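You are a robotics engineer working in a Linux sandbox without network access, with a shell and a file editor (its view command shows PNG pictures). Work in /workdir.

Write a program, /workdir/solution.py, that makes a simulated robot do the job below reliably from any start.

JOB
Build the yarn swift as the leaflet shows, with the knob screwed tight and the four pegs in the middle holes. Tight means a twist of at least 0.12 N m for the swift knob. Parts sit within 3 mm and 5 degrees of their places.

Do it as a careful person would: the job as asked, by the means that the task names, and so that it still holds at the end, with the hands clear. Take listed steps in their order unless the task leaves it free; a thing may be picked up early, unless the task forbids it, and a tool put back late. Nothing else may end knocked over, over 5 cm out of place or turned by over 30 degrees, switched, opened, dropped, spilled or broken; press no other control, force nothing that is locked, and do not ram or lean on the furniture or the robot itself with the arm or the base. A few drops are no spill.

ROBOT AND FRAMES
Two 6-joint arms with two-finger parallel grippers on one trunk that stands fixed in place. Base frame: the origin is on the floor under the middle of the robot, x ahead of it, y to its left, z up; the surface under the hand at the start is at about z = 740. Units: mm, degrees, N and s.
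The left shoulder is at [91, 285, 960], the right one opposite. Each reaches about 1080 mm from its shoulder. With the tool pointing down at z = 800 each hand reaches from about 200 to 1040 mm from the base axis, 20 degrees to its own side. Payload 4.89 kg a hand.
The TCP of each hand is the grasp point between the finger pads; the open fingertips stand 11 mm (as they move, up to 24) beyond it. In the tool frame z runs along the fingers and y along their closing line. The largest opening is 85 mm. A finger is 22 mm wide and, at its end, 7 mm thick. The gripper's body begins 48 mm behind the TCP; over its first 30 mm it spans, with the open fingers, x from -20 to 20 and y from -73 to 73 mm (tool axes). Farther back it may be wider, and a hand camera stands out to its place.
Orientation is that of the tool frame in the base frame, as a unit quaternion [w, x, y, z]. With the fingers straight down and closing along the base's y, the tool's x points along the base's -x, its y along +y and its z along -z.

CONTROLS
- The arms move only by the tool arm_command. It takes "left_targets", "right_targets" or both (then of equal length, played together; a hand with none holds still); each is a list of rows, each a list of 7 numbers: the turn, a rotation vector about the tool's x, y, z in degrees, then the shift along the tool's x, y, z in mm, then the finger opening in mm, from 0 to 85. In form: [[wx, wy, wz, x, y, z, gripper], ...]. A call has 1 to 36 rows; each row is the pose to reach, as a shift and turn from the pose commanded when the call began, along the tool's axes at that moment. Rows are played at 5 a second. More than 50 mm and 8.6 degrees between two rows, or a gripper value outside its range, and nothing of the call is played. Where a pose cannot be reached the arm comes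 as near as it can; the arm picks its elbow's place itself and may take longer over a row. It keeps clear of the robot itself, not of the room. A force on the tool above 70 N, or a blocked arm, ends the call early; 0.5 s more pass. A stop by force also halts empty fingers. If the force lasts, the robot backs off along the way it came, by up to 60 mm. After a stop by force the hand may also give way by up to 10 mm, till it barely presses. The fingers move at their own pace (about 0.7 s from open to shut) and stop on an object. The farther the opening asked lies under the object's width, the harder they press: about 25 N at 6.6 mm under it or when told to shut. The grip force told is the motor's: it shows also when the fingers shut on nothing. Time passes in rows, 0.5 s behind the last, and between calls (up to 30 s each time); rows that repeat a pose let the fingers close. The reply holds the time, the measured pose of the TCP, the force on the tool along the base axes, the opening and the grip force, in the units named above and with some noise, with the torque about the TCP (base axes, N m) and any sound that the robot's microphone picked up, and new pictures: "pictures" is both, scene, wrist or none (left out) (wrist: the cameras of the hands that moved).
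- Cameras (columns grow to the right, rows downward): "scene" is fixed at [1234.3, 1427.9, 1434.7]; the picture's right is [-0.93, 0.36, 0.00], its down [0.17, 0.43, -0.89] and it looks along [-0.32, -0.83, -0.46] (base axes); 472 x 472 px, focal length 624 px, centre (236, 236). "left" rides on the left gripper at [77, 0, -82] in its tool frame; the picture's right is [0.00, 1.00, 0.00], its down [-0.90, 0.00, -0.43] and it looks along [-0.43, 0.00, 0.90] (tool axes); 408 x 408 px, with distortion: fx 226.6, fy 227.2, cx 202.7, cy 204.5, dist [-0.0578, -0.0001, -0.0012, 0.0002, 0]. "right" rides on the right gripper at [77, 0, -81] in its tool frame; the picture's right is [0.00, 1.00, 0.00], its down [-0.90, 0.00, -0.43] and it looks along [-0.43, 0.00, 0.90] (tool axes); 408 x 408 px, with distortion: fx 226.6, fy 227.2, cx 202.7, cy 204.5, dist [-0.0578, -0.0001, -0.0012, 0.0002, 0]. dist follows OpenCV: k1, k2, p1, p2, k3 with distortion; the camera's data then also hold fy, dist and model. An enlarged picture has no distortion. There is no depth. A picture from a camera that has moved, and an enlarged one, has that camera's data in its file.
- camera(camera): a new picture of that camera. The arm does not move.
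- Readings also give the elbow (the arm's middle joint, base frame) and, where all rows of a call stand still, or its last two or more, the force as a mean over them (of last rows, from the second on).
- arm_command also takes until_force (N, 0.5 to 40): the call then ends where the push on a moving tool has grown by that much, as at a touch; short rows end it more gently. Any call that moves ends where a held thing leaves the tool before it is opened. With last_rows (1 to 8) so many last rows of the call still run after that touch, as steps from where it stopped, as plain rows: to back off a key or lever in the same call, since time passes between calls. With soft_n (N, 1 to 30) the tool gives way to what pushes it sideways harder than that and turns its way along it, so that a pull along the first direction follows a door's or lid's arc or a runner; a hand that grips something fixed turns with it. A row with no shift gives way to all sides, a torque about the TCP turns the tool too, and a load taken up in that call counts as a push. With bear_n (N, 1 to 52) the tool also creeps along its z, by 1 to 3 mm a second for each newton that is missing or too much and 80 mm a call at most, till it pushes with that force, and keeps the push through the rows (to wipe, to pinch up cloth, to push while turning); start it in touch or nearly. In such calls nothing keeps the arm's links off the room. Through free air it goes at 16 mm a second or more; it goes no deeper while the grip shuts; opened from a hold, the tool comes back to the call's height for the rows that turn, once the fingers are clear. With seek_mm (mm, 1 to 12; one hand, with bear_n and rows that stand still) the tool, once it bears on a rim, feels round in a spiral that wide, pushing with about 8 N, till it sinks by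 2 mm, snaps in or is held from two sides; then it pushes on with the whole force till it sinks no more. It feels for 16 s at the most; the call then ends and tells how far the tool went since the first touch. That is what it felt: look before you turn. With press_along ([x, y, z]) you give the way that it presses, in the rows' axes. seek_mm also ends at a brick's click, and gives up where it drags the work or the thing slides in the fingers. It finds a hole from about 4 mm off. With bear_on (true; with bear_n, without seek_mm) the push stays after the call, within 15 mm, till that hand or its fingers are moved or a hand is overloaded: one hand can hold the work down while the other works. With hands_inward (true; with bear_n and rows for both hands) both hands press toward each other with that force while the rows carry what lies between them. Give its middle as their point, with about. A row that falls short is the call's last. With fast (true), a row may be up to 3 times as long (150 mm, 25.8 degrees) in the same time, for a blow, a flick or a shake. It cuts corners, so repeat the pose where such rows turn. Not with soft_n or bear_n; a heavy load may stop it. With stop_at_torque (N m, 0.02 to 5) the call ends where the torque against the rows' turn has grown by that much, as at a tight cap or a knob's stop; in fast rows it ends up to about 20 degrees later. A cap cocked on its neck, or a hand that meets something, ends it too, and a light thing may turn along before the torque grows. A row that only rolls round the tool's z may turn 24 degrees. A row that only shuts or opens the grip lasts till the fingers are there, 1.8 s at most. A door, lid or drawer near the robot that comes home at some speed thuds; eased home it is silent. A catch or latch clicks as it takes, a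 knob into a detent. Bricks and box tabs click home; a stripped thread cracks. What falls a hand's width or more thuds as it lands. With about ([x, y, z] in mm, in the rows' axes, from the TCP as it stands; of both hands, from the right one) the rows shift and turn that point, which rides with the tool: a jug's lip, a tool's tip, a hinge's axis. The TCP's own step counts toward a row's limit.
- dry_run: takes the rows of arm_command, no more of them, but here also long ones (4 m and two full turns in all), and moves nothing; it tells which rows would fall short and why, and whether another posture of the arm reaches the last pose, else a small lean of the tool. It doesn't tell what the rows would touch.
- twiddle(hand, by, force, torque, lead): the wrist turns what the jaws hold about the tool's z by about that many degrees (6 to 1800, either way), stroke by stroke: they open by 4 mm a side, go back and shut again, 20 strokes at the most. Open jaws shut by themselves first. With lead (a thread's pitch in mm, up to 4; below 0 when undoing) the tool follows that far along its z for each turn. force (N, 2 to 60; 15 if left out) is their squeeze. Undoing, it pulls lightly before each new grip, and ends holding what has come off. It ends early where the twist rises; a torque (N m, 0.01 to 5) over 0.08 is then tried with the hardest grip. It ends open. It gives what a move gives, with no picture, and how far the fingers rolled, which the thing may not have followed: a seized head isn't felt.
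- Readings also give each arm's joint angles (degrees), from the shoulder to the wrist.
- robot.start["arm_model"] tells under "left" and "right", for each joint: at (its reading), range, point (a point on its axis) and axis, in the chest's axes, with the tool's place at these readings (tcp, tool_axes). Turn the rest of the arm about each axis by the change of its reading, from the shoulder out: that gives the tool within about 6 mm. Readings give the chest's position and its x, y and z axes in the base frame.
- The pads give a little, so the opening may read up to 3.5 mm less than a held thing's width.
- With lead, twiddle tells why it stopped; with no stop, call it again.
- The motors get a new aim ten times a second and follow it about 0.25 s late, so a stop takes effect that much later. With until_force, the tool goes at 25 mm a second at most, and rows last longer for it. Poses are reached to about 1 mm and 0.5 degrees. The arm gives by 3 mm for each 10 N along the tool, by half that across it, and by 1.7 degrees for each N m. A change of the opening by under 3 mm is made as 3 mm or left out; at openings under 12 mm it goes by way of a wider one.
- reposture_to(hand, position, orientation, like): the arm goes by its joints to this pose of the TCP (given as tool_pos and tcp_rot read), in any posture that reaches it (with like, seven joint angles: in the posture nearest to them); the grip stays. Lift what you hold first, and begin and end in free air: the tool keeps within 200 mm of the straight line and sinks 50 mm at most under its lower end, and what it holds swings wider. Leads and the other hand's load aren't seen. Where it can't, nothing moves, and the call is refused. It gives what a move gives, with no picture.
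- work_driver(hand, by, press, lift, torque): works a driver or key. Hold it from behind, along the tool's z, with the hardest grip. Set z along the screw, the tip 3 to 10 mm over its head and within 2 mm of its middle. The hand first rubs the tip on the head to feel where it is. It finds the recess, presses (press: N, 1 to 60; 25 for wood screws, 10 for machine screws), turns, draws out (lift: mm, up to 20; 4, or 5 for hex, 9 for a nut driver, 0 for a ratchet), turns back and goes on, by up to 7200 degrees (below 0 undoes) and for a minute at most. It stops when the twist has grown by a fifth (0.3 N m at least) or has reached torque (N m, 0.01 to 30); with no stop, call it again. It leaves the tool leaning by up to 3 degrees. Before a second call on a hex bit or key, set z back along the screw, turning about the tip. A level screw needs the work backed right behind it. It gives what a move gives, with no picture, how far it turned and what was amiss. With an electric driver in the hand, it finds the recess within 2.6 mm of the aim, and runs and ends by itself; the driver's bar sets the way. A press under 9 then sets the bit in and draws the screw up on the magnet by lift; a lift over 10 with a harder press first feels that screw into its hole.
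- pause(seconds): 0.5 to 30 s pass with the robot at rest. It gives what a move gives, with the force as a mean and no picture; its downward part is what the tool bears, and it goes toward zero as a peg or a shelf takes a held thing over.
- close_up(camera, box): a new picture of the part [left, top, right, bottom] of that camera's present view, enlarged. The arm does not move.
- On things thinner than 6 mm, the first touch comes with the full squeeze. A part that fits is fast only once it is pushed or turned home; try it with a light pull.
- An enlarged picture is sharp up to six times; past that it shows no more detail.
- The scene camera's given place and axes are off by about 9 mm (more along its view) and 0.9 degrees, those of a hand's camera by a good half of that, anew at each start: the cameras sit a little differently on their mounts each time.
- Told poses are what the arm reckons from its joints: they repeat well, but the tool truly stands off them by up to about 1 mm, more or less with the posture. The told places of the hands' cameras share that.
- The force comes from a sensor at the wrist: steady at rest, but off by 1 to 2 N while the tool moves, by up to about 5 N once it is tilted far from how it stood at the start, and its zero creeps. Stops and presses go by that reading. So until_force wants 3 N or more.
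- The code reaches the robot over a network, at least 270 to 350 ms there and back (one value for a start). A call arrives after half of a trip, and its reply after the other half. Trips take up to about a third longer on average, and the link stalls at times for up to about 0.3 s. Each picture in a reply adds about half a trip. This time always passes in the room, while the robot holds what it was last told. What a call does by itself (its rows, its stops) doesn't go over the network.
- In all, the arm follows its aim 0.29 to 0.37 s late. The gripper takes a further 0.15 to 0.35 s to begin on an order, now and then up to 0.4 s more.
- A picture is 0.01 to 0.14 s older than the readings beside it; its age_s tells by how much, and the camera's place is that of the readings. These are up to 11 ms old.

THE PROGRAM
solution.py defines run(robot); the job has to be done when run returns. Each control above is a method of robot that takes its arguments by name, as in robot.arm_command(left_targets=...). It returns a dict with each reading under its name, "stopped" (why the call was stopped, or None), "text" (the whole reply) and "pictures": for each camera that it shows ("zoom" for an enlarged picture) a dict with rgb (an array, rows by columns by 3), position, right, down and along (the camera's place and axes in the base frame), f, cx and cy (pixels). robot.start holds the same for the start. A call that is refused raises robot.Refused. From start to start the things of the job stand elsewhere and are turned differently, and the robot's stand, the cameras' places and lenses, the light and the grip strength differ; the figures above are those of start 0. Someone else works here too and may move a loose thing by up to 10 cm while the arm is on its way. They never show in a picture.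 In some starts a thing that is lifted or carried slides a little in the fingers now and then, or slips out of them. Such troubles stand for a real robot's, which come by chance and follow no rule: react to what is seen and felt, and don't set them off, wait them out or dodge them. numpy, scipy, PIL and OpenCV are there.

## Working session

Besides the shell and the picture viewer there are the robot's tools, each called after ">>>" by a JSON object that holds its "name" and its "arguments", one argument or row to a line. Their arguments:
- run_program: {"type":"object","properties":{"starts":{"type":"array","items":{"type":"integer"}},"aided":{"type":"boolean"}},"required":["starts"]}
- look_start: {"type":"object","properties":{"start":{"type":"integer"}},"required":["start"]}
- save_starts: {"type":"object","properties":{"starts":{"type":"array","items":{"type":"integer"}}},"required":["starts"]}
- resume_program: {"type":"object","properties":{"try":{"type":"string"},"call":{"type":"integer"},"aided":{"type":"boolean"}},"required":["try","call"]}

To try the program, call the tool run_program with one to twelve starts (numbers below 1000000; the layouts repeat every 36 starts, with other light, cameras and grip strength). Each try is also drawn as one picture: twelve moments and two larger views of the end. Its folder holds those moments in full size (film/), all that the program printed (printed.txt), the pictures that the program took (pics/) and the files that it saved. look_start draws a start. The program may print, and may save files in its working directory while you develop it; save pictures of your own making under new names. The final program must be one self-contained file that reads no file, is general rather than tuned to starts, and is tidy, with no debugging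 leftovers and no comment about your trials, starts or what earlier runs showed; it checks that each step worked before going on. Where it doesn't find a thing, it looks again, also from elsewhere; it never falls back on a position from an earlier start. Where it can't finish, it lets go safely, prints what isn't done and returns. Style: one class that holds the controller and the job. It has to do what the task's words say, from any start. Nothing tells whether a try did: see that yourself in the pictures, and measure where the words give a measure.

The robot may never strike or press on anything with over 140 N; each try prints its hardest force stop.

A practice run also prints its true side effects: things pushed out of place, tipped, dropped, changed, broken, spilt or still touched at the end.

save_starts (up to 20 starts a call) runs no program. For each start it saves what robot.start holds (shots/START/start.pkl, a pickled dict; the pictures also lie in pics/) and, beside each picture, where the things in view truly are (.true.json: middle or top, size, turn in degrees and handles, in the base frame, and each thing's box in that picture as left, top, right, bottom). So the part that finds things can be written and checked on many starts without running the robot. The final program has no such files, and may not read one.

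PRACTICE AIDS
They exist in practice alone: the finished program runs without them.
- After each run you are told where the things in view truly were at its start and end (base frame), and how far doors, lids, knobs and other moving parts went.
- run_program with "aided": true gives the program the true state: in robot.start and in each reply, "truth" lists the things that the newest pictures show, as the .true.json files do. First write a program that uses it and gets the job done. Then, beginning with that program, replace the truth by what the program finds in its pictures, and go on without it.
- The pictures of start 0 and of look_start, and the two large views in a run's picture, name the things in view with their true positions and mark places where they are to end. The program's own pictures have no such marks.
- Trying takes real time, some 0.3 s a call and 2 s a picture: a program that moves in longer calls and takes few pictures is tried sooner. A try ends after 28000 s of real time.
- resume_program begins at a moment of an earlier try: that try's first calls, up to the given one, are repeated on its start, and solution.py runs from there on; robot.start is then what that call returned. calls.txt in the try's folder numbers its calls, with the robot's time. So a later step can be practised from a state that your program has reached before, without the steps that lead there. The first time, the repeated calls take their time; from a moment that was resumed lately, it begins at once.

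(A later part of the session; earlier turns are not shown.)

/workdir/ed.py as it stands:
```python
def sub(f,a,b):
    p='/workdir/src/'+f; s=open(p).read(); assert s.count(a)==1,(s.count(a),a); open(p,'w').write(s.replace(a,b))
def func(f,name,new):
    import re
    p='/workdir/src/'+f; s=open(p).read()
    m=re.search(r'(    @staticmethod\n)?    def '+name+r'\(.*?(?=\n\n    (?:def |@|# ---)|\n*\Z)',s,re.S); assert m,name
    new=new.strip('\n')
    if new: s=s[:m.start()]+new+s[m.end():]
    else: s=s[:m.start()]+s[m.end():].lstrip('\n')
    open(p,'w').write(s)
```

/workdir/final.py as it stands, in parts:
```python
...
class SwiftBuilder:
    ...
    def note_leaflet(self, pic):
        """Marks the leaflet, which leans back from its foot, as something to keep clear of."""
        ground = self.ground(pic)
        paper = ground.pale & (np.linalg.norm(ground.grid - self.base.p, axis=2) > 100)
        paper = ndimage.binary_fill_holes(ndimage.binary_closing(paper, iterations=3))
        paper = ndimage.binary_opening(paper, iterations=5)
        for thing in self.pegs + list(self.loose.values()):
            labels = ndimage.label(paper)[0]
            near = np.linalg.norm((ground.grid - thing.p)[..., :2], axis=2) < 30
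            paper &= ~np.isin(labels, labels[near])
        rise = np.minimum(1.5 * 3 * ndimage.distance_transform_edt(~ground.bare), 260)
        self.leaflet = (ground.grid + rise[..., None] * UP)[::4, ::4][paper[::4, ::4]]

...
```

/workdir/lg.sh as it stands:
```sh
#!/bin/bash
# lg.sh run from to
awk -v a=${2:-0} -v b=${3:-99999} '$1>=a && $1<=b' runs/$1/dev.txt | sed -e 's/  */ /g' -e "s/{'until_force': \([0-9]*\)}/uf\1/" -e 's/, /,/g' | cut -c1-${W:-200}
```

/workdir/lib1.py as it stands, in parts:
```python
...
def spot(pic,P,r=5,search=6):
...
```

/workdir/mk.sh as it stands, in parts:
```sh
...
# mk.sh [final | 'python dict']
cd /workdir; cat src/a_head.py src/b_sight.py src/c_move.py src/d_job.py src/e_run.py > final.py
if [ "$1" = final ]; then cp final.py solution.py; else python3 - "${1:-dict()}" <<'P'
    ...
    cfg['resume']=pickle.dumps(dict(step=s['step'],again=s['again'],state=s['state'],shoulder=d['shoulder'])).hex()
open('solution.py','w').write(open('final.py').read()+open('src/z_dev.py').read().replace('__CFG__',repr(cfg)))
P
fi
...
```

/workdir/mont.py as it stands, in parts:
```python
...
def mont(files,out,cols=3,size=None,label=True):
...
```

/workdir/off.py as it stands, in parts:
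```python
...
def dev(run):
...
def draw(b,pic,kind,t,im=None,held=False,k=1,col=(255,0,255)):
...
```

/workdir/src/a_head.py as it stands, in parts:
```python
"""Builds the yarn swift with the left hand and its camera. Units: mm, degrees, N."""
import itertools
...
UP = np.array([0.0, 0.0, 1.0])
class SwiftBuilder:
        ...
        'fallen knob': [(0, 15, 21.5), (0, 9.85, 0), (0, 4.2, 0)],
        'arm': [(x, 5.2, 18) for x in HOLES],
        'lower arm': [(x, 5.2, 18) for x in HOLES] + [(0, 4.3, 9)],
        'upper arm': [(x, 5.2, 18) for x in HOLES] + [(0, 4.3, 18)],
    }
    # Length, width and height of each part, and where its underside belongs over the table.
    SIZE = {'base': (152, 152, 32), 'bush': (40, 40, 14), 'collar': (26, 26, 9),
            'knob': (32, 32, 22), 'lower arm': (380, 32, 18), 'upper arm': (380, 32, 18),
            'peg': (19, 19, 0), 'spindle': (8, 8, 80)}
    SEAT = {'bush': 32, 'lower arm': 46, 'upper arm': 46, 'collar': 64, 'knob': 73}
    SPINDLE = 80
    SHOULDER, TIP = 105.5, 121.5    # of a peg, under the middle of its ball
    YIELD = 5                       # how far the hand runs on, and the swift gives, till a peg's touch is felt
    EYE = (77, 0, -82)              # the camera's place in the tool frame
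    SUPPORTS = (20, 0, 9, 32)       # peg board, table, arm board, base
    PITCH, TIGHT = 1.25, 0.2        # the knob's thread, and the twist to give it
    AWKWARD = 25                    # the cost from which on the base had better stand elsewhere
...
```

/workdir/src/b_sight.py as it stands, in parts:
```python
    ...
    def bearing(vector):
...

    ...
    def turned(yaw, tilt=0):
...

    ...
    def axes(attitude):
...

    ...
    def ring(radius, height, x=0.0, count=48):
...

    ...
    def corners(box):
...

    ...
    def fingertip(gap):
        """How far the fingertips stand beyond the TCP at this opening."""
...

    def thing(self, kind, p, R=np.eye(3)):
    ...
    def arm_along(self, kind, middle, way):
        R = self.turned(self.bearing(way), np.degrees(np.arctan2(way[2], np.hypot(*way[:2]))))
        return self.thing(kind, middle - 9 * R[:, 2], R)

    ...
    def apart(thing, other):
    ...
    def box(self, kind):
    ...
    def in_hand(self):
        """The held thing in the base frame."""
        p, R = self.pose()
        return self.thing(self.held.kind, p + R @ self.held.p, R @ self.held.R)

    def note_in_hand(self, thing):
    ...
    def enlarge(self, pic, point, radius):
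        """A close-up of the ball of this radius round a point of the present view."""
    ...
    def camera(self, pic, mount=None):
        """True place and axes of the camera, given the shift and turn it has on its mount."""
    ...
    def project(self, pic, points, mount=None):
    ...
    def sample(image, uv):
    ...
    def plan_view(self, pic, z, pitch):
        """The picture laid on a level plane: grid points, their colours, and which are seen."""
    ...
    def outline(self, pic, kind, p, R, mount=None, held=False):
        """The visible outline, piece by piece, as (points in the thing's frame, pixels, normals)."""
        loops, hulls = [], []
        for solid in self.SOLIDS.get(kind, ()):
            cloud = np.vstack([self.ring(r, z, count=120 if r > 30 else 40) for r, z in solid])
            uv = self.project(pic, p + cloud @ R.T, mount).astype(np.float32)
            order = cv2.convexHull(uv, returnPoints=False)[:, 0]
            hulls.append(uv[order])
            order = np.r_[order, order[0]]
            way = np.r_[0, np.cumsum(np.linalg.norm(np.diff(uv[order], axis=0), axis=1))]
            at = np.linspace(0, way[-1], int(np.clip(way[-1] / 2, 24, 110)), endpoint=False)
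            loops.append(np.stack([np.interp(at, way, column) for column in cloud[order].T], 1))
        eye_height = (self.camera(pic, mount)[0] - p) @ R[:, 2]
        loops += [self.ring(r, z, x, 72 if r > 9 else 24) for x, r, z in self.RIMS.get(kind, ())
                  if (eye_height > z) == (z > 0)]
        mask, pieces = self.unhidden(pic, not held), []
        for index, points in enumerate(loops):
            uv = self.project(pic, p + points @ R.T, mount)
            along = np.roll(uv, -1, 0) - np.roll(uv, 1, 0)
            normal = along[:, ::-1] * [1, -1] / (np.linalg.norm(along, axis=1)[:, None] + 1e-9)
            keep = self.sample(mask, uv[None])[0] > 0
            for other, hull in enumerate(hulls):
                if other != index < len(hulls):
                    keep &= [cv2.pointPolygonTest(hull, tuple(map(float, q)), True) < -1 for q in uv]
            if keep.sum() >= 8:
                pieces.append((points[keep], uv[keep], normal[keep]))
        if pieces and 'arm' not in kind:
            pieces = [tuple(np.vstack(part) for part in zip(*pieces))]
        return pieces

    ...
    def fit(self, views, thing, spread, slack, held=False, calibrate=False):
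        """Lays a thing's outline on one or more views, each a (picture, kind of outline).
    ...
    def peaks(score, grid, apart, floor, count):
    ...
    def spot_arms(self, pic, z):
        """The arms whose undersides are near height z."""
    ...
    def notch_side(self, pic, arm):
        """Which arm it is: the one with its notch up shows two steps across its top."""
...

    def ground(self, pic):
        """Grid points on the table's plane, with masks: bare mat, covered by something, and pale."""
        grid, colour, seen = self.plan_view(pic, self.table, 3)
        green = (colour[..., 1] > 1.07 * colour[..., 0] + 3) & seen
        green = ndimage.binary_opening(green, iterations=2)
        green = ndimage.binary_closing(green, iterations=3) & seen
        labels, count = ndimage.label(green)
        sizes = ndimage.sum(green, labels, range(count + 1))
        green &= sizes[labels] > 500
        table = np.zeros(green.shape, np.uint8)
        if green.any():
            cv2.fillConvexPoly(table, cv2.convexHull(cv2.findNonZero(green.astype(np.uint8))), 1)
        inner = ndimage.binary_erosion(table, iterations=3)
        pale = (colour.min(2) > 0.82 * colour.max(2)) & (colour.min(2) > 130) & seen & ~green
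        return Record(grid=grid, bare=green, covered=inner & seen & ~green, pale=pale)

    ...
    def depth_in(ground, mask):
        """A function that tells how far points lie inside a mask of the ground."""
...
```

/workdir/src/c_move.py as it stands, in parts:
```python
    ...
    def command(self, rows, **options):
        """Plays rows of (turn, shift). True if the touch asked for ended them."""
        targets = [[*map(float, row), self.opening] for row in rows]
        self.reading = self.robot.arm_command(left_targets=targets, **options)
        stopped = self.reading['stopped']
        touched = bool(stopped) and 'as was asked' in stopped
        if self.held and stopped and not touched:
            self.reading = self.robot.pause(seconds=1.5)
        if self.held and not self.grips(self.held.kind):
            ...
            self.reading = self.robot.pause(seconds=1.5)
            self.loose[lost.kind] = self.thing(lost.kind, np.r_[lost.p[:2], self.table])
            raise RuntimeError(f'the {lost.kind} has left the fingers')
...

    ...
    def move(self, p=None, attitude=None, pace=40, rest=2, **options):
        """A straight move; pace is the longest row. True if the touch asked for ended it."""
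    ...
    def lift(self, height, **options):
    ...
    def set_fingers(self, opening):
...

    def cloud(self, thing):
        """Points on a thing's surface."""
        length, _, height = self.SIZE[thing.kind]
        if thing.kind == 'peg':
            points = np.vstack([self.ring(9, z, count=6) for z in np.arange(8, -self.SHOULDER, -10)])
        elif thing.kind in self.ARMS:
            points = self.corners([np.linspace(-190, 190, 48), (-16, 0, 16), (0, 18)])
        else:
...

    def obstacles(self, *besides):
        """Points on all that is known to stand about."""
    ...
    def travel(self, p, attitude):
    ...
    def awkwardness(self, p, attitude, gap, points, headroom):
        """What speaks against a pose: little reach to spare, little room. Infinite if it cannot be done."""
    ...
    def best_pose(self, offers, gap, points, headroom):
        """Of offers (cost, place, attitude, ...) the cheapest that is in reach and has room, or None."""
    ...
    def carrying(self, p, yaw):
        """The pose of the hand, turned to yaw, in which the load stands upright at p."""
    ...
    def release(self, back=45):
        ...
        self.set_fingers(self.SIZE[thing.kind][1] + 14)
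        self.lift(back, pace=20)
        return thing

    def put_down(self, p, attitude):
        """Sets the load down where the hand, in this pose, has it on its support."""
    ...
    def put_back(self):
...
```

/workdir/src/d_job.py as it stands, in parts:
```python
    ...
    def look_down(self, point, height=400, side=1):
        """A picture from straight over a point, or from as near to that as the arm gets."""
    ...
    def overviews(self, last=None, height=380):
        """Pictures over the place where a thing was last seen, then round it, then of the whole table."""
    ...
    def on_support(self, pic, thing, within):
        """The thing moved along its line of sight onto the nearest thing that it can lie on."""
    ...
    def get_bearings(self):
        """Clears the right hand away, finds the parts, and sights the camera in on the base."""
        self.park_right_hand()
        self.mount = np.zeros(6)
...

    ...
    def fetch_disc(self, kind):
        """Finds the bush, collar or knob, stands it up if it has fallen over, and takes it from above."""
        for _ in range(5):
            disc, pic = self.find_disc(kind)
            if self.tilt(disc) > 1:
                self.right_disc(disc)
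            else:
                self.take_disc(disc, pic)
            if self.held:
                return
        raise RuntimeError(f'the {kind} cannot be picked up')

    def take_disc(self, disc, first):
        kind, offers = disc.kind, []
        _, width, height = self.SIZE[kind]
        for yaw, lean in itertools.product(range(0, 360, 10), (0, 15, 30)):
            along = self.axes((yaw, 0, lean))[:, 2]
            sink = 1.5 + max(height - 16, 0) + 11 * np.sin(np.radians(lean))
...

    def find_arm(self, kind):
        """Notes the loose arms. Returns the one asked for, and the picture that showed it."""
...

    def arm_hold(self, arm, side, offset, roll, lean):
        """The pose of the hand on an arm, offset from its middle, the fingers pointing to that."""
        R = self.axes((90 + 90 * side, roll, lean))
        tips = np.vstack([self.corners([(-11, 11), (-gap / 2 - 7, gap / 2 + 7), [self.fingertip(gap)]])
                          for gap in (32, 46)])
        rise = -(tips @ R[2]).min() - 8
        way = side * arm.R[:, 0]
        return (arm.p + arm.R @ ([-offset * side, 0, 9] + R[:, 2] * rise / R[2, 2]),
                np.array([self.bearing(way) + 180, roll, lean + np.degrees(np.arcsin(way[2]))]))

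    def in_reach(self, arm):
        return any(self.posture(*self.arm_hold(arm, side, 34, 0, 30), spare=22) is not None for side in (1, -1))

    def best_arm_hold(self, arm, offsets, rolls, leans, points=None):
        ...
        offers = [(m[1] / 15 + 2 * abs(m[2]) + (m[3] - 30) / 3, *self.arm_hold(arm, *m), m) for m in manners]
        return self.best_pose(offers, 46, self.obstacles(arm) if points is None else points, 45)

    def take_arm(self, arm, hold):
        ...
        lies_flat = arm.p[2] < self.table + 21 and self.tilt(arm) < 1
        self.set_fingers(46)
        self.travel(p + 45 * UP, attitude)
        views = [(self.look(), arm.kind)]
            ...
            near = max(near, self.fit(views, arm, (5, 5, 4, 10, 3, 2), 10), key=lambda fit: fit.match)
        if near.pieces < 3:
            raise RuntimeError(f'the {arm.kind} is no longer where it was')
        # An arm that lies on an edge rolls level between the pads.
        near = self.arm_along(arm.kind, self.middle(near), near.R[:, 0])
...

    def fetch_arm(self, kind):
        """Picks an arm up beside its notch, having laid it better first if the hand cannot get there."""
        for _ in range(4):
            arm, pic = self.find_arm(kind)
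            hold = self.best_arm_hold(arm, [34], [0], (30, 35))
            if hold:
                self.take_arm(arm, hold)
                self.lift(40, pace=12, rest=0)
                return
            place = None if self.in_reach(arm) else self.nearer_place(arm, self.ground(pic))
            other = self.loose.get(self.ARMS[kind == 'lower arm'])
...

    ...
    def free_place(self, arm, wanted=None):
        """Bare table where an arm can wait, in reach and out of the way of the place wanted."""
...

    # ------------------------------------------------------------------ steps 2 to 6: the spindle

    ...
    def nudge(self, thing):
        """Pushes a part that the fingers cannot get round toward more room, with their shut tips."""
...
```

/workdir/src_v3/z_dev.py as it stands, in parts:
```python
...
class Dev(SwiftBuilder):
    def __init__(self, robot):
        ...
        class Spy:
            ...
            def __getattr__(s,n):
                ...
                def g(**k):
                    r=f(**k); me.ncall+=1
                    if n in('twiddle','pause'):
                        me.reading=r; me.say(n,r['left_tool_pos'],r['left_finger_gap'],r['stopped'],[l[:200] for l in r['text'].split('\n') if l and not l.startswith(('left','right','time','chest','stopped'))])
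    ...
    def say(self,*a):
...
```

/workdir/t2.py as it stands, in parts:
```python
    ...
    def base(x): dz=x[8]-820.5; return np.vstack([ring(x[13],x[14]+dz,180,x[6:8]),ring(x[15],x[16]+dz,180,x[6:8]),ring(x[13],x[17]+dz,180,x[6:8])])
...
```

View /workdir/tmp/a.png

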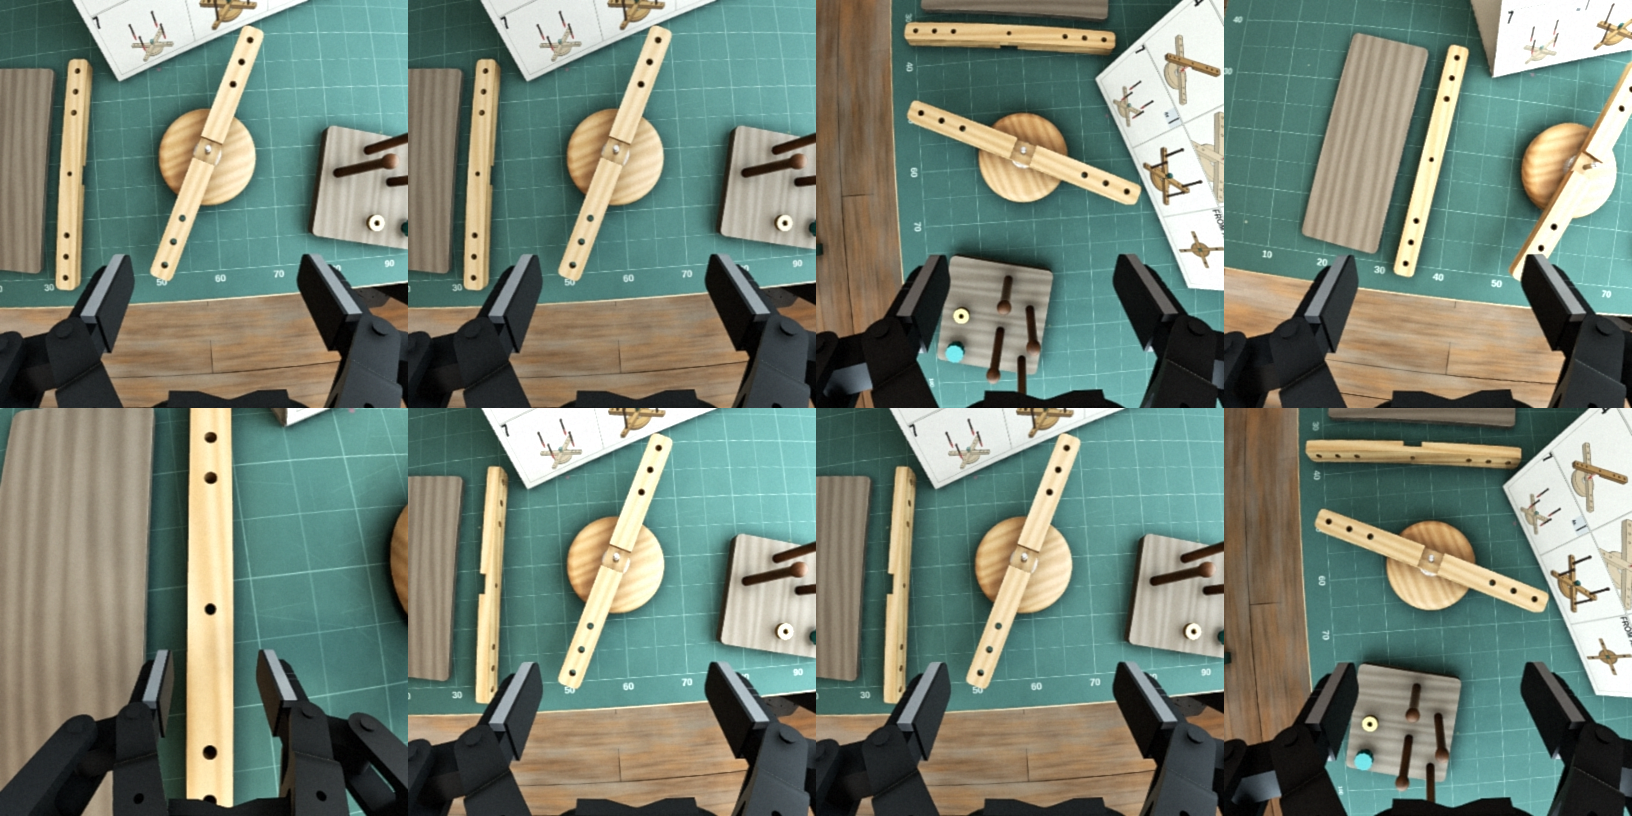

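```bash
cd /workdir && rm -rf src_v4 && cp -r src src_v4 && python3 - <<'E'
from ed import *
sub('a_head.py',"""            'peg': (19, 19, 0), 'spindle': (8, 8, 80)}""","""            'arm': (380, 32, 18), 'arm on edge': (380, 18, 32), 'peg': (19, 19, 0), 'spindle': (8, 8, 80)}""")
sub('a_head.py','"""Builds the yarn swift with the left hand and its camera.','"""Builds the yarn swift, working with the left hand and its camera.')
sub('b_sight.py',"return self.thing(kind, middle - 9 * R[:, 2], R)","return self.thing(kind, middle - self.SIZE[kind][2] / 2 * R[:, 2], R)")
sub('b_sight.py',"""        for solid in self.SOLIDS.get(kind, ()):
            cloud = np.vstack([self.ring(r, z, count=120 if r > 30 else 40) for r, z in solid])
""","""        clouds = [np.vstack([self.ring(r, z, count=120 if r > 30 else 40) for r, z in solid])
                  for solid in self.SOLIDS.get(kind, ())]
        for cloud in [self.corners(self.box(kind))] if kind == 'arm on edge' else clouds:
""")
sub('b_sight.py',"""    def ground(self, pic):""",'''    def spot_arms_on_edge(self, pic):
        """Long, narrow strips of pale wood, the likeliest first."""
        grid, colour, seen = self.plan_view(pic, self.table + 20, 3)
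        warmth = (colour[..., 0] - colour[..., 2]).clip(0, 60) * seen
        offsets, scores = np.stack(np.meshgrid(*[np.arange(-210, 211, 3)] * 2), -1), []
        for way in range(0, 180, 2):
            along, across = np.moveaxis(abs(offsets @ self.turned(way)[:2, :2]), 2, 0)
            inside = (along < 186) & (across < 8)
            around = (along < 210) & (across < 34) & ((along > 196) | (across > 22))
            scores.append(cv2.filter2D(warmth, -1, inside / inside.sum() - around / around.sum()))
        spots = self.peaks(np.max(scores, 0), np.dstack([grid, 2 * np.argmax(scores, 0)]), 21, 22, 3)
        guesses = [self.thing('arm on edge', spot[:3] - 20 * UP, self.turned(spot[3])) for spot in spots]
        arms = [self.fit([(pic, 'arm on edge')], guess, (8, 8, 4, 0, 1, 3), 8) for guess in guesses]
        return [arm for arm in arms if arm.match > 0.5]

    def notch_to_the_left(self, pic, arm):
        """An arm on edge, with its y axis turned to the side of its notch; None if no notch shows."""
        close = self.enlarge(pic, arm.p + 32 * UP, 70)
        top = np.stack(np.meshgrid(np.arange(-60, 61), (-5.5, -3.5, 3.5, 5.5), [32.0]), -1)[:, :, 0]
        strips = self.sample(close['smooth'], self.project(close, arm.p + top @ arm.R.T)).reshape(2, 2, -1, 3).mean(1)
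        other = np.linalg.norm(strips - np.median(strips, 1, keepdims=True), axis=2)
        right, left = ndimage.minimum_filter1d(other, 22)[:, 35:-35].max(1)
        if abs(left - right) < 12:
            return None
        return self.arm_along(arm.kind, self.middle(arm), np.sign(left - right) * arm.R[:, 0])

    def ground(self, pic):''')
sub('c_move.py',"""        length, _, height = self.SIZE[thing.kind]
        if thing.kind == 'peg':""","""        length, width, height = self.SIZE[thing.kind]
        if thing.kind == 'peg':""")
sub('c_move.py',"""        elif thing.kind in self.ARMS:
            points = self.corners([np.linspace(-190, 190, 48), (-16, 0, 16), (0, 18)])""","""        elif 'arm' in thing.kind:
            points = self.corners([np.linspace(-190, 190, 48), (-width / 2, 0, width / 2), (0, height)])""")
sub('c_move.py',"""self.thing(lost.kind, np.r_[lost.p[:2], self.table])""","""self.thing(lost.kind, np.r_[lost.p[:2], self.table],
                                               self.turned(self.bearing(lost.R[:, 0])))""")
sub('c_move.py',"""        self.lift(back, pace=20)
        return thing""","""        p, R = self.pose()
        self.move(p + back * np.cross(R[:, 1], np.cross(UP, R[:, 1])), pace=20)
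        return thing""")
sub('c_move.py',"""    def cloud(self, thing):""",'''    def move_right(self, p, attitude, opening):
        """A straight move of the right hand, which else only waits."""
        w, x, y, z = self.reading['right_tcp_rot']
        back = Rotation.from_quat([x, y, z, w]).inv()
        turn = (back * Rotation.from_matrix(self.axes(attitude))).as_rotvec(degrees=True)
        shift = back.apply(p - self.reading['right_tool_pos'])
        count = int(max(np.linalg.norm(shift) / 25, np.linalg.norm(turn) / 7)) + 1
        rows = [[*map(float, np.r_[turn, shift] * min(k / count, 1)), opening] for k in range(1, count + 5)]
        self.reading = self.robot.arm_command(right_targets=rows)
        if self.reading['stopped'] or np.linalg.norm(p - self.reading['right_tool_pos']) > 8:
            raise RuntimeError('the right hand does not get where it should')

    def park_right_hand(self):
        self.move_right(self.shoulder * [1, -1, 1] + [320, 0, 120], (0, 0, 0), 85)

    def cloud(self, thing):''')
func('d_job.py','park_right_hand','')
func('d_job.py','find_arm','''
    def loose_arms(self, pic):
        """The arms that lie about more or less flat, each named for the side that its notch is on."""
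        seat, arms = self.thing('arm', self.base.p + self.SEAT['lower arm'] * UP), []
        for arm in self.spot_arms(pic, self.table + 9) + self.spot_arms(pic, seat.p[2]):
            if 'lower arm' not in self.built or self.apart(arm, seat) > 8 or arm.p[2] > seat.p[2] + 4.5:
                if all(self.apart(arm, other) > 15 for other in arms):
                    arm.kind = self.notch_side(pic, arm)
                    arms.append(self.on_support(pic, arm, 4.5))
        return arms

    def find_arm_on_edge(self, first, flat):
        """An arm that a picture shows on its edge, measured from straight over it too; or None."""
        flat = flat + [self.built[kind] for kind in self.ARMS if kind in self.built]
        for arm in self.spot_arms_on_edge(first):
            if all(self.apart(arm, other) > 25 for other in flat):
                pic = self.look_down(arm.p, 360)
                arm = self.fit([(first, arm.kind), (pic, arm.kind)], arm, (8, 8, 8, 0, 3, 3), 8)
                if arm.match > 0.5 and all(self.apart(arm, other) > 25 for other in self.loose_arms(pic)):
                    return self.notch_to_the_left(pic, arm)
        return None

    def find_arm(self, kind):
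        """Notes the loose arms. Returns the one to deal with, which it is meant for, and the picture that showed it.

        That is an 'arm on edge' if there is one, and a mere 'arm' if two pictures show it the wrong way up.
        """
        mate, wrong = self.ARMS[kind == 'lower arm'], 0
        count = 2 - (mate in self.built)
        last = self.loose.pop('arm', None) or self.loose.pop('arm on edge', None) or self.loose.get(kind)
        for pic in self.overviews(last):
            arms = sorted(self.loose_arms(pic), key=lambda arm: (arm.kind != kind, np.linalg.norm(arm.p - self.shoulder)))
            found = bool(arms) and arms[0].kind == kind
            if count == 2 and len(arms) > found:
                self.loose[mate] = self.thing(mate, arms[-1].p, arms[-1].R)
            if found:
                self.loose[kind] = arms[0]
            wrong += len(arms) >= count and not found
            arm = self.find_arm_on_edge(pic, arms) if len(arms) < count else None
            if wrong == 2:
                arm = self.thing('arm', arms[0].p, arms[0].R)
            if arm:
                self.loose.pop(mate if found else kind, None)
                self.loose[arm.kind] = arm
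                return arm, mate if found else kind, pic
            if found:
                return arms[0], kind, pic
        raise RuntimeError(f'the {kind} is nowhere to be seen')
''')
func('d_job.py','arm_hold','''
    def arm_hold(self, arm, side, offset, roll, lean):
        """The pose of the hand on an arm, offset from its middle, the fingers pointing to that."""
        _, width, height = self.SIZE[arm.kind]
        R = self.axes((90 + 90 * side, roll, lean))
        tips = np.vstack([self.corners([(-11, 11), (-gap / 2 - 7, gap / 2 + 7), [self.fingertip(gap)]])
                          for gap in (width, width + 14)])
        rise = -(tips @ R[2]).min() - 8
        way = side * arm.R[:, 0]
        return (arm.p + arm.R @ ([-offset * side, 0, height - 9] + R[:, 2] * rise / R[2, 2]),
                np.array([self.bearing(way) + 180, roll, lean + np.degrees(np.arcsin(way[2]))]))
''')
sub('d_job.py',"return self.best_pose(offers, 46, self.obstacles(arm) if points is None else points, 45)","return self.best_pose(offers, self.SIZE[arm.kind][1] + 14, self.obstacles(arm) if points is None else points, 45)")
sub('d_job.py',"""        self.set_fingers(46)
        self.travel(p + 45 * UP, attitude)""","""        self.set_fingers(self.SIZE[arm.kind][1] + 14)
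        self.travel(p + 45 * UP, attitude)""")
sub('d_job.py',"""        if near.pieces < 3:
            raise RuntimeError(f'the {arm.kind} is no""","""        if near.match < 0.4 if arm.kind == 'arm on edge' else near.pieces < 3:
            raise RuntimeError(f'the {arm.kind} is no""")
sub('d_job.py',"# An arm that lies on an edge rolls level between the pads.","# An arm that lies aslant rolls level between the pads.")
sub('d_job.py',"""        for _ in range(4):
            arm, pic = self.find_arm(kind)
            hold = self.best_arm_hold(arm, [34], [0], (30, 35))
            if hold:
                self.take_arm(arm, hold)
                self.lift(40, pace=12, rest=0)
                return
""","""        for _ in range(5):
            arm, meant, pic = self.find_arm(kind)
            if arm.kind == 'arm on edge':
                self.lay_flat(arm, meant)
                continue
            hold = self.best_arm_hold(arm, [34], [0], (30, 35))
            if hold:
                self.take_arm(arm, hold)
                self.lift(40, pace=12, rest=0)
                if arm.kind == kind:
                    return
                self.turn_over()
                self.put_back()
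                continue
""")
sub('d_job.py',"""    # ------------------------------------------------------------------ steps 2 to 6""",'''    def holding_arm(self, middle, attitude):
        """The pose of the hand in which the held arm has its middle at this point."""
        return middle - self.axes(attitude) @ self.middle(self.held), np.array(attitude, float)

    def lay_flat(self, arm, kind):
        """Tips an arm that lies on its edge over on to bare table, so that its notch is as this kind has it."""
        hold = self.best_arm_hold(arm, (45, 65, 85), range(-12, 13, 4), (30, 35))
        if not hold:
            self.nudge(arm)
            return
        place = self.free_place(arm)
        self.take_arm(arm, hold)
        self.lift(30, pace=12, rest=0)
        side, _, _, lean = hold[2]
        roll = 42 * side * (1 if kind == 'upper arm' else -1)
        ends = [self.holding_arm(place.p + 18 * UP, (self.bearing(place.R[:, 0]) + yaw, roll, lean)) for yaw in (0, 180)]
        self.put_down(*min(ends, key=lambda end: self.awkwardness(*end, 18, self.obstacles(), 30)))

    def turn_over(self):
        """Turns the held arm upside down: the right hand takes it, and the two hands change sides."""
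        middle, lean = np.array([570, 0, self.table + 300]), self.carrying(UP, 0)[1][2]

        def left(roll, back=0):
            p, attitude = self.holding_arm(middle, (90, roll, lean))
            return p - back * self.axes(attitude)[:, 2], attitude

        def right(roll, back=0):
            return middle - [0, 48, 0] - (14 + back) * self.axes((90, roll, -20))[:, 2], (90, roll, -20)

        way = [left(-45), left(-45, 110), left(45, 110), left(45, 30), left(45)]
        self.travel(*way[0])
        load = self.held
        try:
            for back, opening in ((140, 50), (30, 50), (0, 50), (0, 0)):
                self.move_right(*right(45, back), opening)
            if not 13 < self.reading['right_finger_gap'] < 22:
                raise RuntimeError('the right hand has missed the arm')
            self.held = None
            self.set_fingers(60)
            self.move(*way[1])
            self.move_right(*right(-45), 0)
            for pose in way[2:]:
                self.move(*pose)
            self.held = load
            self.set_fingers(0)
        finally:
            roll = 45 if self.attitude()[1] < 0 else -45
            for back in (0, 140):
                self.move_right(*right(roll, back), 50)
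            self.park_right_hand()

    # ------------------------------------------------------------------ steps 2 to 6''')
sub('d_job.py',"""        elif thing.kind in self.ARMS:
            pieces =""","""        elif 'arm' in thing.kind:
            pieces =""")
E
./mk.sh; export OMP_NUM_THREADS=1 OPENBLAS_NUM_THREADS=1; cat > t34.py <<'E'
from off import *
import time
b,d=dev('041_start75'); b.__dict__.update(d['snaps'][5]['state'])
ims=[]
ps=[p for p in d['pics'] if p['t']>330 and 'dist' in p and 'find_arm' in p['who']][:8]
for p in ps:
    t=time.time(); arms=b.spot_arms_on_edge(p); im=p['rgb'].copy()
    for a in arms: im=draw(b,p,a.kind,a,im)
    print(p['id'],[(a.p.round(),round(b.bearing(a.R[:,0])),round(a.match,2)) for a in arms],round(time.time()-t,1)); ims.append(im)
mont(ims,'tmp/a.png',4)
E
python3 t34.py
```

```text
2017 final.py
52 [(array([970., 394., 743.]), 129, np.float64(0.91)), (array([828., 231., 744.]), 111, np.float64(0.62))] 0.5
53 [(array([971., 393., 741.]), 129, np.float64(0.88))] 0.5
54 [(array([973., 389., 740.]), 128, np.float64(0.93)), (array([1018.,  756.,  741.]), 45, np.float64(0.54))] 0.4
55 [(array([972., 389., 744.]), 129, np.float64(0.96)), (array([860., 597., 740.]), 45, np.float64(0.6)), (array([757., 494., 741.]), 45, np.float64(0.6))] 0.4
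56 [(array([970., 393., 743.]), 128, np.float64(0.94)), (array([790., 525., 742.]), 45, np.float64(0.71))] 0.4
57 [] 0.5
58 [(array([971., 390., 743.]), 129, np.float64(0.95)), (array([858., 528., 746.]), 129, np.float64(0.52)), (array([779., 518., 743.]), 45, np.float64(0.6))] 0.4
59 [(array([973., 386., 735.]), 128, np.float64(0.68))] 0.4
```

View /workdir/tmp/a.png

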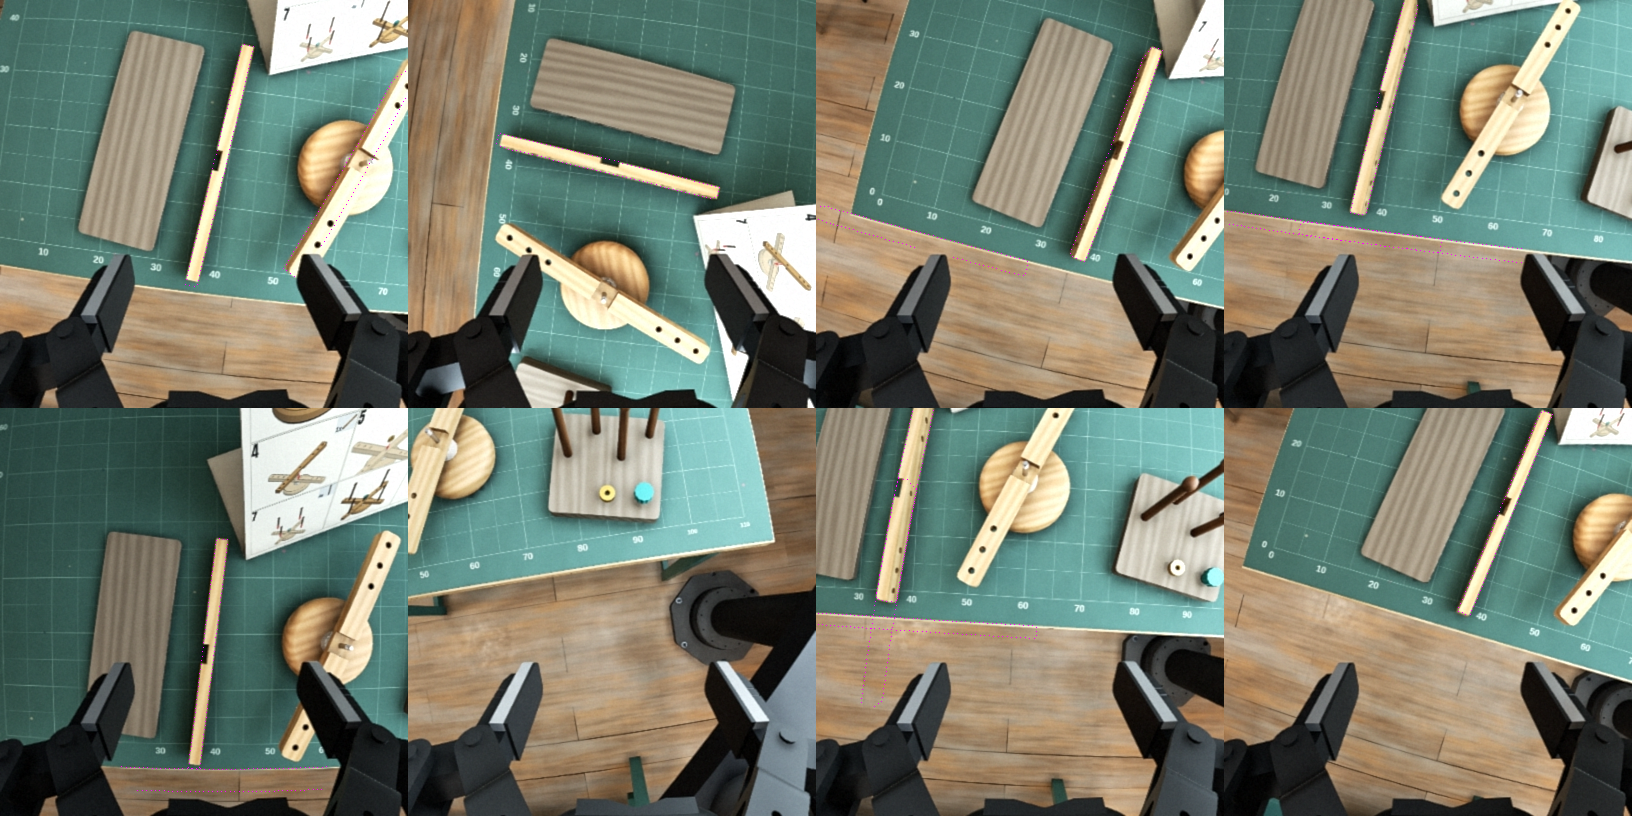

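```bash
cd /workdir && python3 - <<'E'
from ed import *
sub('b_sight.py','''        return [arm for arm in arms if arm.match > 0.5]''','''        ground = self.ground(pic)
        on_table = self.depth_in(ground, ground.bare | ground.covered)
        return [arm for arm in arms if arm.match > 0.6 and on_table(arm.p) > 20]''')
sub('b_sight.py','"""Long, narrow strips of pale wood, the likeliest first."""','"""Long, narrow strips of pale wood on the table, the likeliest first."""')
sub('z_dev.py',"""                    if n in('twiddle','pause'):""","""                    if n=='arm_command' and 'right_targets' in k: me.reading=r; me.say('right',r['right_tool_pos'],r['right_joint angles'],r['right_finger_gap'],r['right_force'],r['stopped'] or '')
                    if n in('twiddle','pause'):""")
E
./mk.sh "dict(resume=('041_start75', 334), last=3)"
```

```text
snap 3 True 334.3 ['155 334.3 s arm_command\n'] 155
2019 final.py
```

>>> {"name": "resume_program", "arguments": {
  "try": "041_start75",
  "call": 155
}}

```text
start 75: the program ran to its end; ended at 476 s after 62 calls; force stops 0; side effects: none; picture: runs/042_start75/film.png
truly, at the start (base frame, mm): swift base middle [840.0, 234.0, 780.0], turned -113.0 degrees; nylon bush middle [623.0, 170.0, 767.0], turned -148.0 degrees; swift arm middle [1113.0, 487.0, 758.0], turned -53.0 degrees; swift arm middle [1059.0, 446.0, 758.0], turned -53.0 degrees; brass collar middle [567.0, 135.0, 764.0], turned -148.0 degrees; swift peg middle [666.0, 115.0, 810.0], turned -148.0 degrees; swift peg middle [651.0, 52.0, 810.0], turned -148.0 degrees; swift peg middle [588.0, 65.0, 810.0], turned -148.0 degrees; swift peg middle [573.0, 3.0, 810.0], turned -148.0 degrees; swift knob middle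 [516.0, 103.0, 771.0], turned -148.0 degrees; swift peg board middle [599.0, 90.0, 750.0], turned -148.0 degrees
truly, at the end (base frame, mm): swift base middle [840.0, 234.0, 780.0], turned -113.0 degrees; nylon bush middle [841.0, 234.0, 779.0], turned -143.0 degrees; swift arm middle [840.0, 234.0, 795.0], turned -70.0 degrees; swift arm middle [841.0, 234.0, 795.0], turned 20.0 degrees; brass collar middle [567.0, 135.0, 764.0], turned -148.0 degrees; swift peg middle [666.0, 115.0, 810.0], turned -148.0 degrees; swift peg middle [651.0, 52.0, 810.0], turned -148.0 degrees; swift peg middle [588.0, 65.0, 810.0], turned -148.0 degrees; swift peg middle [573.0, 3.0, 810.0], turned -148.0 degrees; swift knob middle [516.0, 103.0, 771.0], turned -148.0 degrees; swift peg board middle [599.0, 90.0, 750.0], turned -148.0 degrees
The swift is built.
```

```bash
cd /workdir && W=150 ./lg.sh 042_start75 358 430 | grep -v 'look_down'; ./mk.sh "dict(resume=('040_start54', 215), last=3)"
```

```text
 368.2 fit#10 find_arm_on_edge [(3,'arm on edge'),(4,'arm on edge')] m0.94 n2 [965.6 399.3 749.9] d [ 6. -0. 6.2] [-0. 0.3 -0. ]
 375.2 cmd set_fingers<take_arm<lay_flat [815.5,398.4,1054.0] [137. 0. 25.] g 31.9 F [-0.1,-0.4,-0.6] 
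 378.1 cmd travel<take_arm<lay_flat [931.6,442.5,837.1] [128. -0. 30.] g 31.9 F [-0.2,-0.9,-0.5] 
 378.1 fit#12 take_arm [(7,'arm on edge')] m0.96 n1 [966. 399.6 745.9] d [-0. 0.6 -4.1] [-0. -0. -0.]
 380.4 cmd settle<take<take [931.4,443.5,837.2] [128. -0. 30.] g 31.9 F [-0.6,-0.5,-0.2] 
 384.3 cmd take<take<take_arm [931.7,443.2,787.1] [128. 0. 30.] g 31.9 F [-0.3,-0.9,-0.7] uf5 
 386.6 cmd set_fingers<take<take [931.6,443.3,787.1] [128. 0. 30.] g 18.0 F [-0.7,-0.9,0.0] 
 388.5 cmd lay_flat<fetch_arm<fit_arm [931.3,443.3,817.1] [128. 0. 30.] g 18.0 F [-0.3,-0.7,-2.5] load [965.7 399.8 775.6] 
 391.1 cmd travel<put_down<lay_flat [869.1,444.7,838.2] [128. 42. 30.] g 18.0 F [-0.4,0.7,-0.2] load [882.3 383.9 807.9] 
 392.8 cmd travel<put_down<lay_flat [869.3,444.7,807.7] [128. 42. 30.] g 18.0 F [-0.1,0.1,0.2] load [882.3 384. 777.1] 
 394.4 cmd settle<put_down<lay_flat [869.4,444.5,800.2] [128. 42. 30.] g 18.0 F [-0.7,0.2,0.0] load [882.4 383.8 769.6] 
 397.3 cmd put_down<lay_flat<fetch_arm [869.6,444.5,780.6] [128. 42. 30.] g 18.0 F [-0.4,0.1,1.8] uf4 TOUCH load [882.6 383.7 750.1] 
 399.4 cmd set_fingers<release<put_down [869.6,444.5,780.6] [128. 42. 30.] g 31.7 F [-0.9,0.4,0.7] 
 401.5 cmd release<put_down<lay_flat [886.6,458.4,805.0] [128. 42. 30.] g 31.7 F [-0.9,0.7,0.9] 
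 411.3 cmd set_fingers<take_arm<fetch_arm [795.6,451.9,1014.6] [142. 0. 25.] g 46.4 F [-0.5,-1.0,-0.8] 
 414.0 cmd travel<take_arm<fetch_arm [876.7,423.1,813.1] [129. -0. 30.] g 46.4 F [-0.5,-0.8,-0.1] 
 414.0 fit#17 take_arm [(10,'upper arm')] m1.00 n5 [904.7 388.6 740.7] d [-0.6 0.9 -0.6] [ 0. 0. -0.]
 416.3 cmd settle<take<take [877.8,423.5,813.2] [128. -0. 30.] g 46.4 F [-0.3,-0.9,-0.3] 
 417.9 cmd settle<take<take [876.7,423.4,813.4] [128. 0. 30.] g 46.4 F [-0.5,-0.9,-0.4] 
 421.7 cmd take<take<take_arm [877.3,423.1,767.9] [129. -0. 30.] g 46.4 F [-0.4,-1.0,-0.2] uf5 
 424.0 cmd set_fingers<take<take [877.3,423.1,768.1] [129. -0. 30.] g 31.9 F [-0.7,-1.0,0.1] 
 426.1 cmd fetch_arm<fit_arm<build [877.0,422.7,807.0] [129. -0. 30.] g 31.9 F [-0.5,-0.8,-2.4] load [904.6 388.5 780.2] 
 428.4 cmd travel<line_up<fit_arm [876.7,423.6,867.4] [129. -0. 30.] g 31.9 F [-0.2,-0.9,-1.8] load [904.3 389.4 840.6] 
 429.9 cmd travel<line_up<fit_arm [827.0,422.5,866.8] [129. -0. 30.] g 31.9 F [0.3,-0.9,-1.5] load [854.6 388.3 840. ] 
snap 2 True 218.3 ['99 218.3 s arm_command\n'] 99
2019 final.py
```

```bash
cd /workdir && python3 - <<'E'
from ed import *
sub('d_job.py',"""                pic = self.look_down(arm.p, 360)
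""","""                away = np.copysign(60, (arm.p - first['position']) @ arm.R[:, 1])
                pic = self.look_down(arm.p + away * arm.R[:, 1], 330)
""")
sub('d_job.py',"measured from straight over it too; or None.","measured from another side too; or None.")
E
./mk.sh "dict(resume=('040_start54', 215), last=3)"
```

```text
snap 2 True 218.3 ['99 218.3 s arm_command\n'] 99
2020 final.py
```

>>> {"name": "resume_program", "arguments": {
  "try": "040_start54",
  "call": 99
}}

```text
start 54: the program ran to its end; ended at 857 s after 295 calls; force stops 0; side effects: none; picture: runs/043_start54/film.png
truly, at the start (base frame, mm): swift base middle [847.0, 239.0, 780.0], turned -122.0 degrees; nylon bush middle [653.0, 141.0, 767.0], turned -167.0 degrees; swift arm middle [1089.0, 501.0, 758.0], turned -37.0 degrees; swift arm middle [1049.0, 447.0, 758.0], turned -37.0 degrees; brass collar middle [589.0, 126.0, 764.0], turned -167.0 degrees; swift peg middle [676.0, 75.0, 810.0], turned -167.0 degrees; swift peg middle [641.0, 20.0, 810.0], turned -167.0 degrees; swift peg middle [586.0, 54.0, 810.0], turned -167.0 degrees; swift peg middle [551.0, -1.0, 810.0], turned -167.0 degrees; swift knob middle [530.0, 113.0, 771.0], turned -167.0 degrees; swift peg board middle [605.0, 74.0, 750.0], turned -167.0 degrees
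truly, at the end (base frame, mm): swift base middle [847.0, 239.0, 780.0], turned -123.0 degrees; nylon bush middle [847.0, 239.0, 779.0], turned -175.0 degrees; swift arm middle [790.0, -99.0, 749.0], turned -73.0 degrees; swift arm middle [1049.0, 446.0, 758.0], turned -37.0 degrees; brass collar middle [589.0, 126.0, 764.0], turned -167.0 degrees; swift peg middle [676.0, 75.0, 810.0], turned -167.0 degrees; swift peg middle [641.0, 20.0, 810.0], turned -167.0 degrees; swift peg middle [586.0, 54.0, 810.0], turned -167.0 degrees; swift peg middle [551.0, -1.0, 810.0], turned -167.0 degrees; swift knob middle [530.0, 113.0, 771.0], turned -167.0 degrees; swift peg board middle [605.0, 74.0, 750.0], turned -167.0 degrees
lower arm on the spindle: the lower arm is nowhere to be seen
lower arm on the spindle: the lower arm is nowhere to be seen
lower arm on the spindle: the lower arm is nowhere to be seen
lower arm on the spindle: the lower arm is nowhere to be seen
lower arm on the spindle: the lower arm is nowhere to be seen
lower arm on the spindle: the lower arm is nowhere to be seen
lower arm on the spindle: the lower arm is nowhere to be seen
lower arm on the spindle: the lower arm is nowhere to be seen
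not done: lower arm on the spindle; upper arm crosswise; collar on the spindle; knob screwed tight; peg 1 in a middle hole; peg 2 in a middle hole; peg 3 in a middle hole; peg 4 in a middle hole
```

```bash
cd /workdir && export OMP_NUM_THREADS=1 OPENBLAS_NUM_THREADS=1; W=150 ./lg.sh 043_start54 218 330 | grep -v 'cmd.*look_down'; python3 - <<'E'
from off import *
b,d=dev('043_start54')
ps=[p for p in d['pics'] if 'dist' in p and p['t']<400][-8:]
for p in ps: print(p['id'],round(p['t']),p['who'])
mont([p['rgb'] for p in ps],'tmp/a.png',4)
E
```

```text
 218.3 ===== lower arm on the spindle
 234.0 site_cost 0.0 [847. 239. 740.]
 279.6 cmd set_fingers<take_arm<shift_arm [751.6,289.6,1053.2] [128. 0. 25.] g 46.1 F [-0.3,0.1,-1.0] 
 282.4 cmd travel<take_arm<shift_arm [739.6,213.2,810.8] [137. -0. 35.] g 46.1 F [-0.5,-0.4,-0.6] 
 282.4 fit#23 take_arm [(12,'arm')] m0.97 n4 [803.5 150.4 738.7] d [ 1.5 -1.4 -1.2] [ 0. 0. -0.]
 284.6 cmd settle<take<take [740.3,209.9,811.1] [137. -0. 35.] g 46.1 F [-0.5,-0.3,-0.8] 
 286.2 cmd settle<take<take [739.8,210.2,811.3] [137. 0. 35.] g 46.1 F [-0.5,-0.4,-0.8] 
 289.2 cmd take<take<take_arm [739.1,210.3,772.2] [137. 0. 35.] g 46.1 F [-0.3,-0.5,-0.4] uf5 TOUCH 
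 290.9 cmd take<take<take_arm [739.3,210.3,773.5] [137. 0. 35.] g 46.1 F [-0.1,-0.3,-0.6] 
 293.0 cmd set_fingers<take<take [739.3,210.4,773.5] [137. 0. 35.] g 31.9 F [-0.7,-0.4,-0.6] 
 294.8 cmd shift_arm<fetch_arm<fit_arm [739.3,210.5,802.9] [137. 0. 35.] g 31.9 F [-0.2,-0.5,-2.9] load [802.9 150.1 769. ] 
 296.3 cmd travel<put_down<shift_arm [739.5,210.2,863.8] [137. 0. 35.] g 31.9 F [-0.7,-0.6,-3.1] load [803.1 149.8 829.9] 
 299.0 cmd travel<put_down<shift_arm [762.9,-13.2,886.8] [107. -1. 35.] g 31.9 F [-0.4,-0.1,-1.9] load [788.7 -97.4 853.9] 
 301.2 cmd travel<put_down<shift_arm [762.9,-13.2,796.2] [107. 0. 35.] g 31.9 F [-1.0,-1.0,-1.8] load [788.4 -97.3 762.8] 
 302.8 cmd settle<put_down<shift_arm [763.2,-13.2,788.7] [107. 0. 35.] g 31.9 F [-0.6,-0.4,-1.7] load [788.7 -97.3 755.3] 
 304.4 cmd settle<put_down<shift_arm [763.9,-14.1,787.7] [106. -0. 35.] g 31.9 F [-0.8,-0.6,-1.7] load [788.8 -98.4 754.3] 
 306.9 cmd put_down<shift_arm<fetch_arm [764.2,-14.1,773.6] [106. -0. 35.] g 31.9 F [-0.5,-0.7,0.2] uf4 TOUCH load [789.1 -98.5 740.3] 
 308.8 cmd set_fingers<release<put_down [764.2,-14.1,773.7] [106. -0. 35.] g 46.1 F [-0.6,-0.6,-0.2] 
 311.0 cmd release<put_down<shift_arm [763.5,-14.2,818.3] [106. -0. 35.] g 46.1 F [-0.7,-0.6,-1.1] 
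23 364 look_down<overviews<find_arm
24 368 look_down<overviews<find_arm
25 372 look_down<overviews<find_arm
27 378 look_down<overviews<find_arm
29 383 look_down<overviews<find_arm
31 389 look_down<overviews<find_arm
32 393 look_down<find_arm_on_edge<find_arm
33 400 look_down<overviews<find_arm
```

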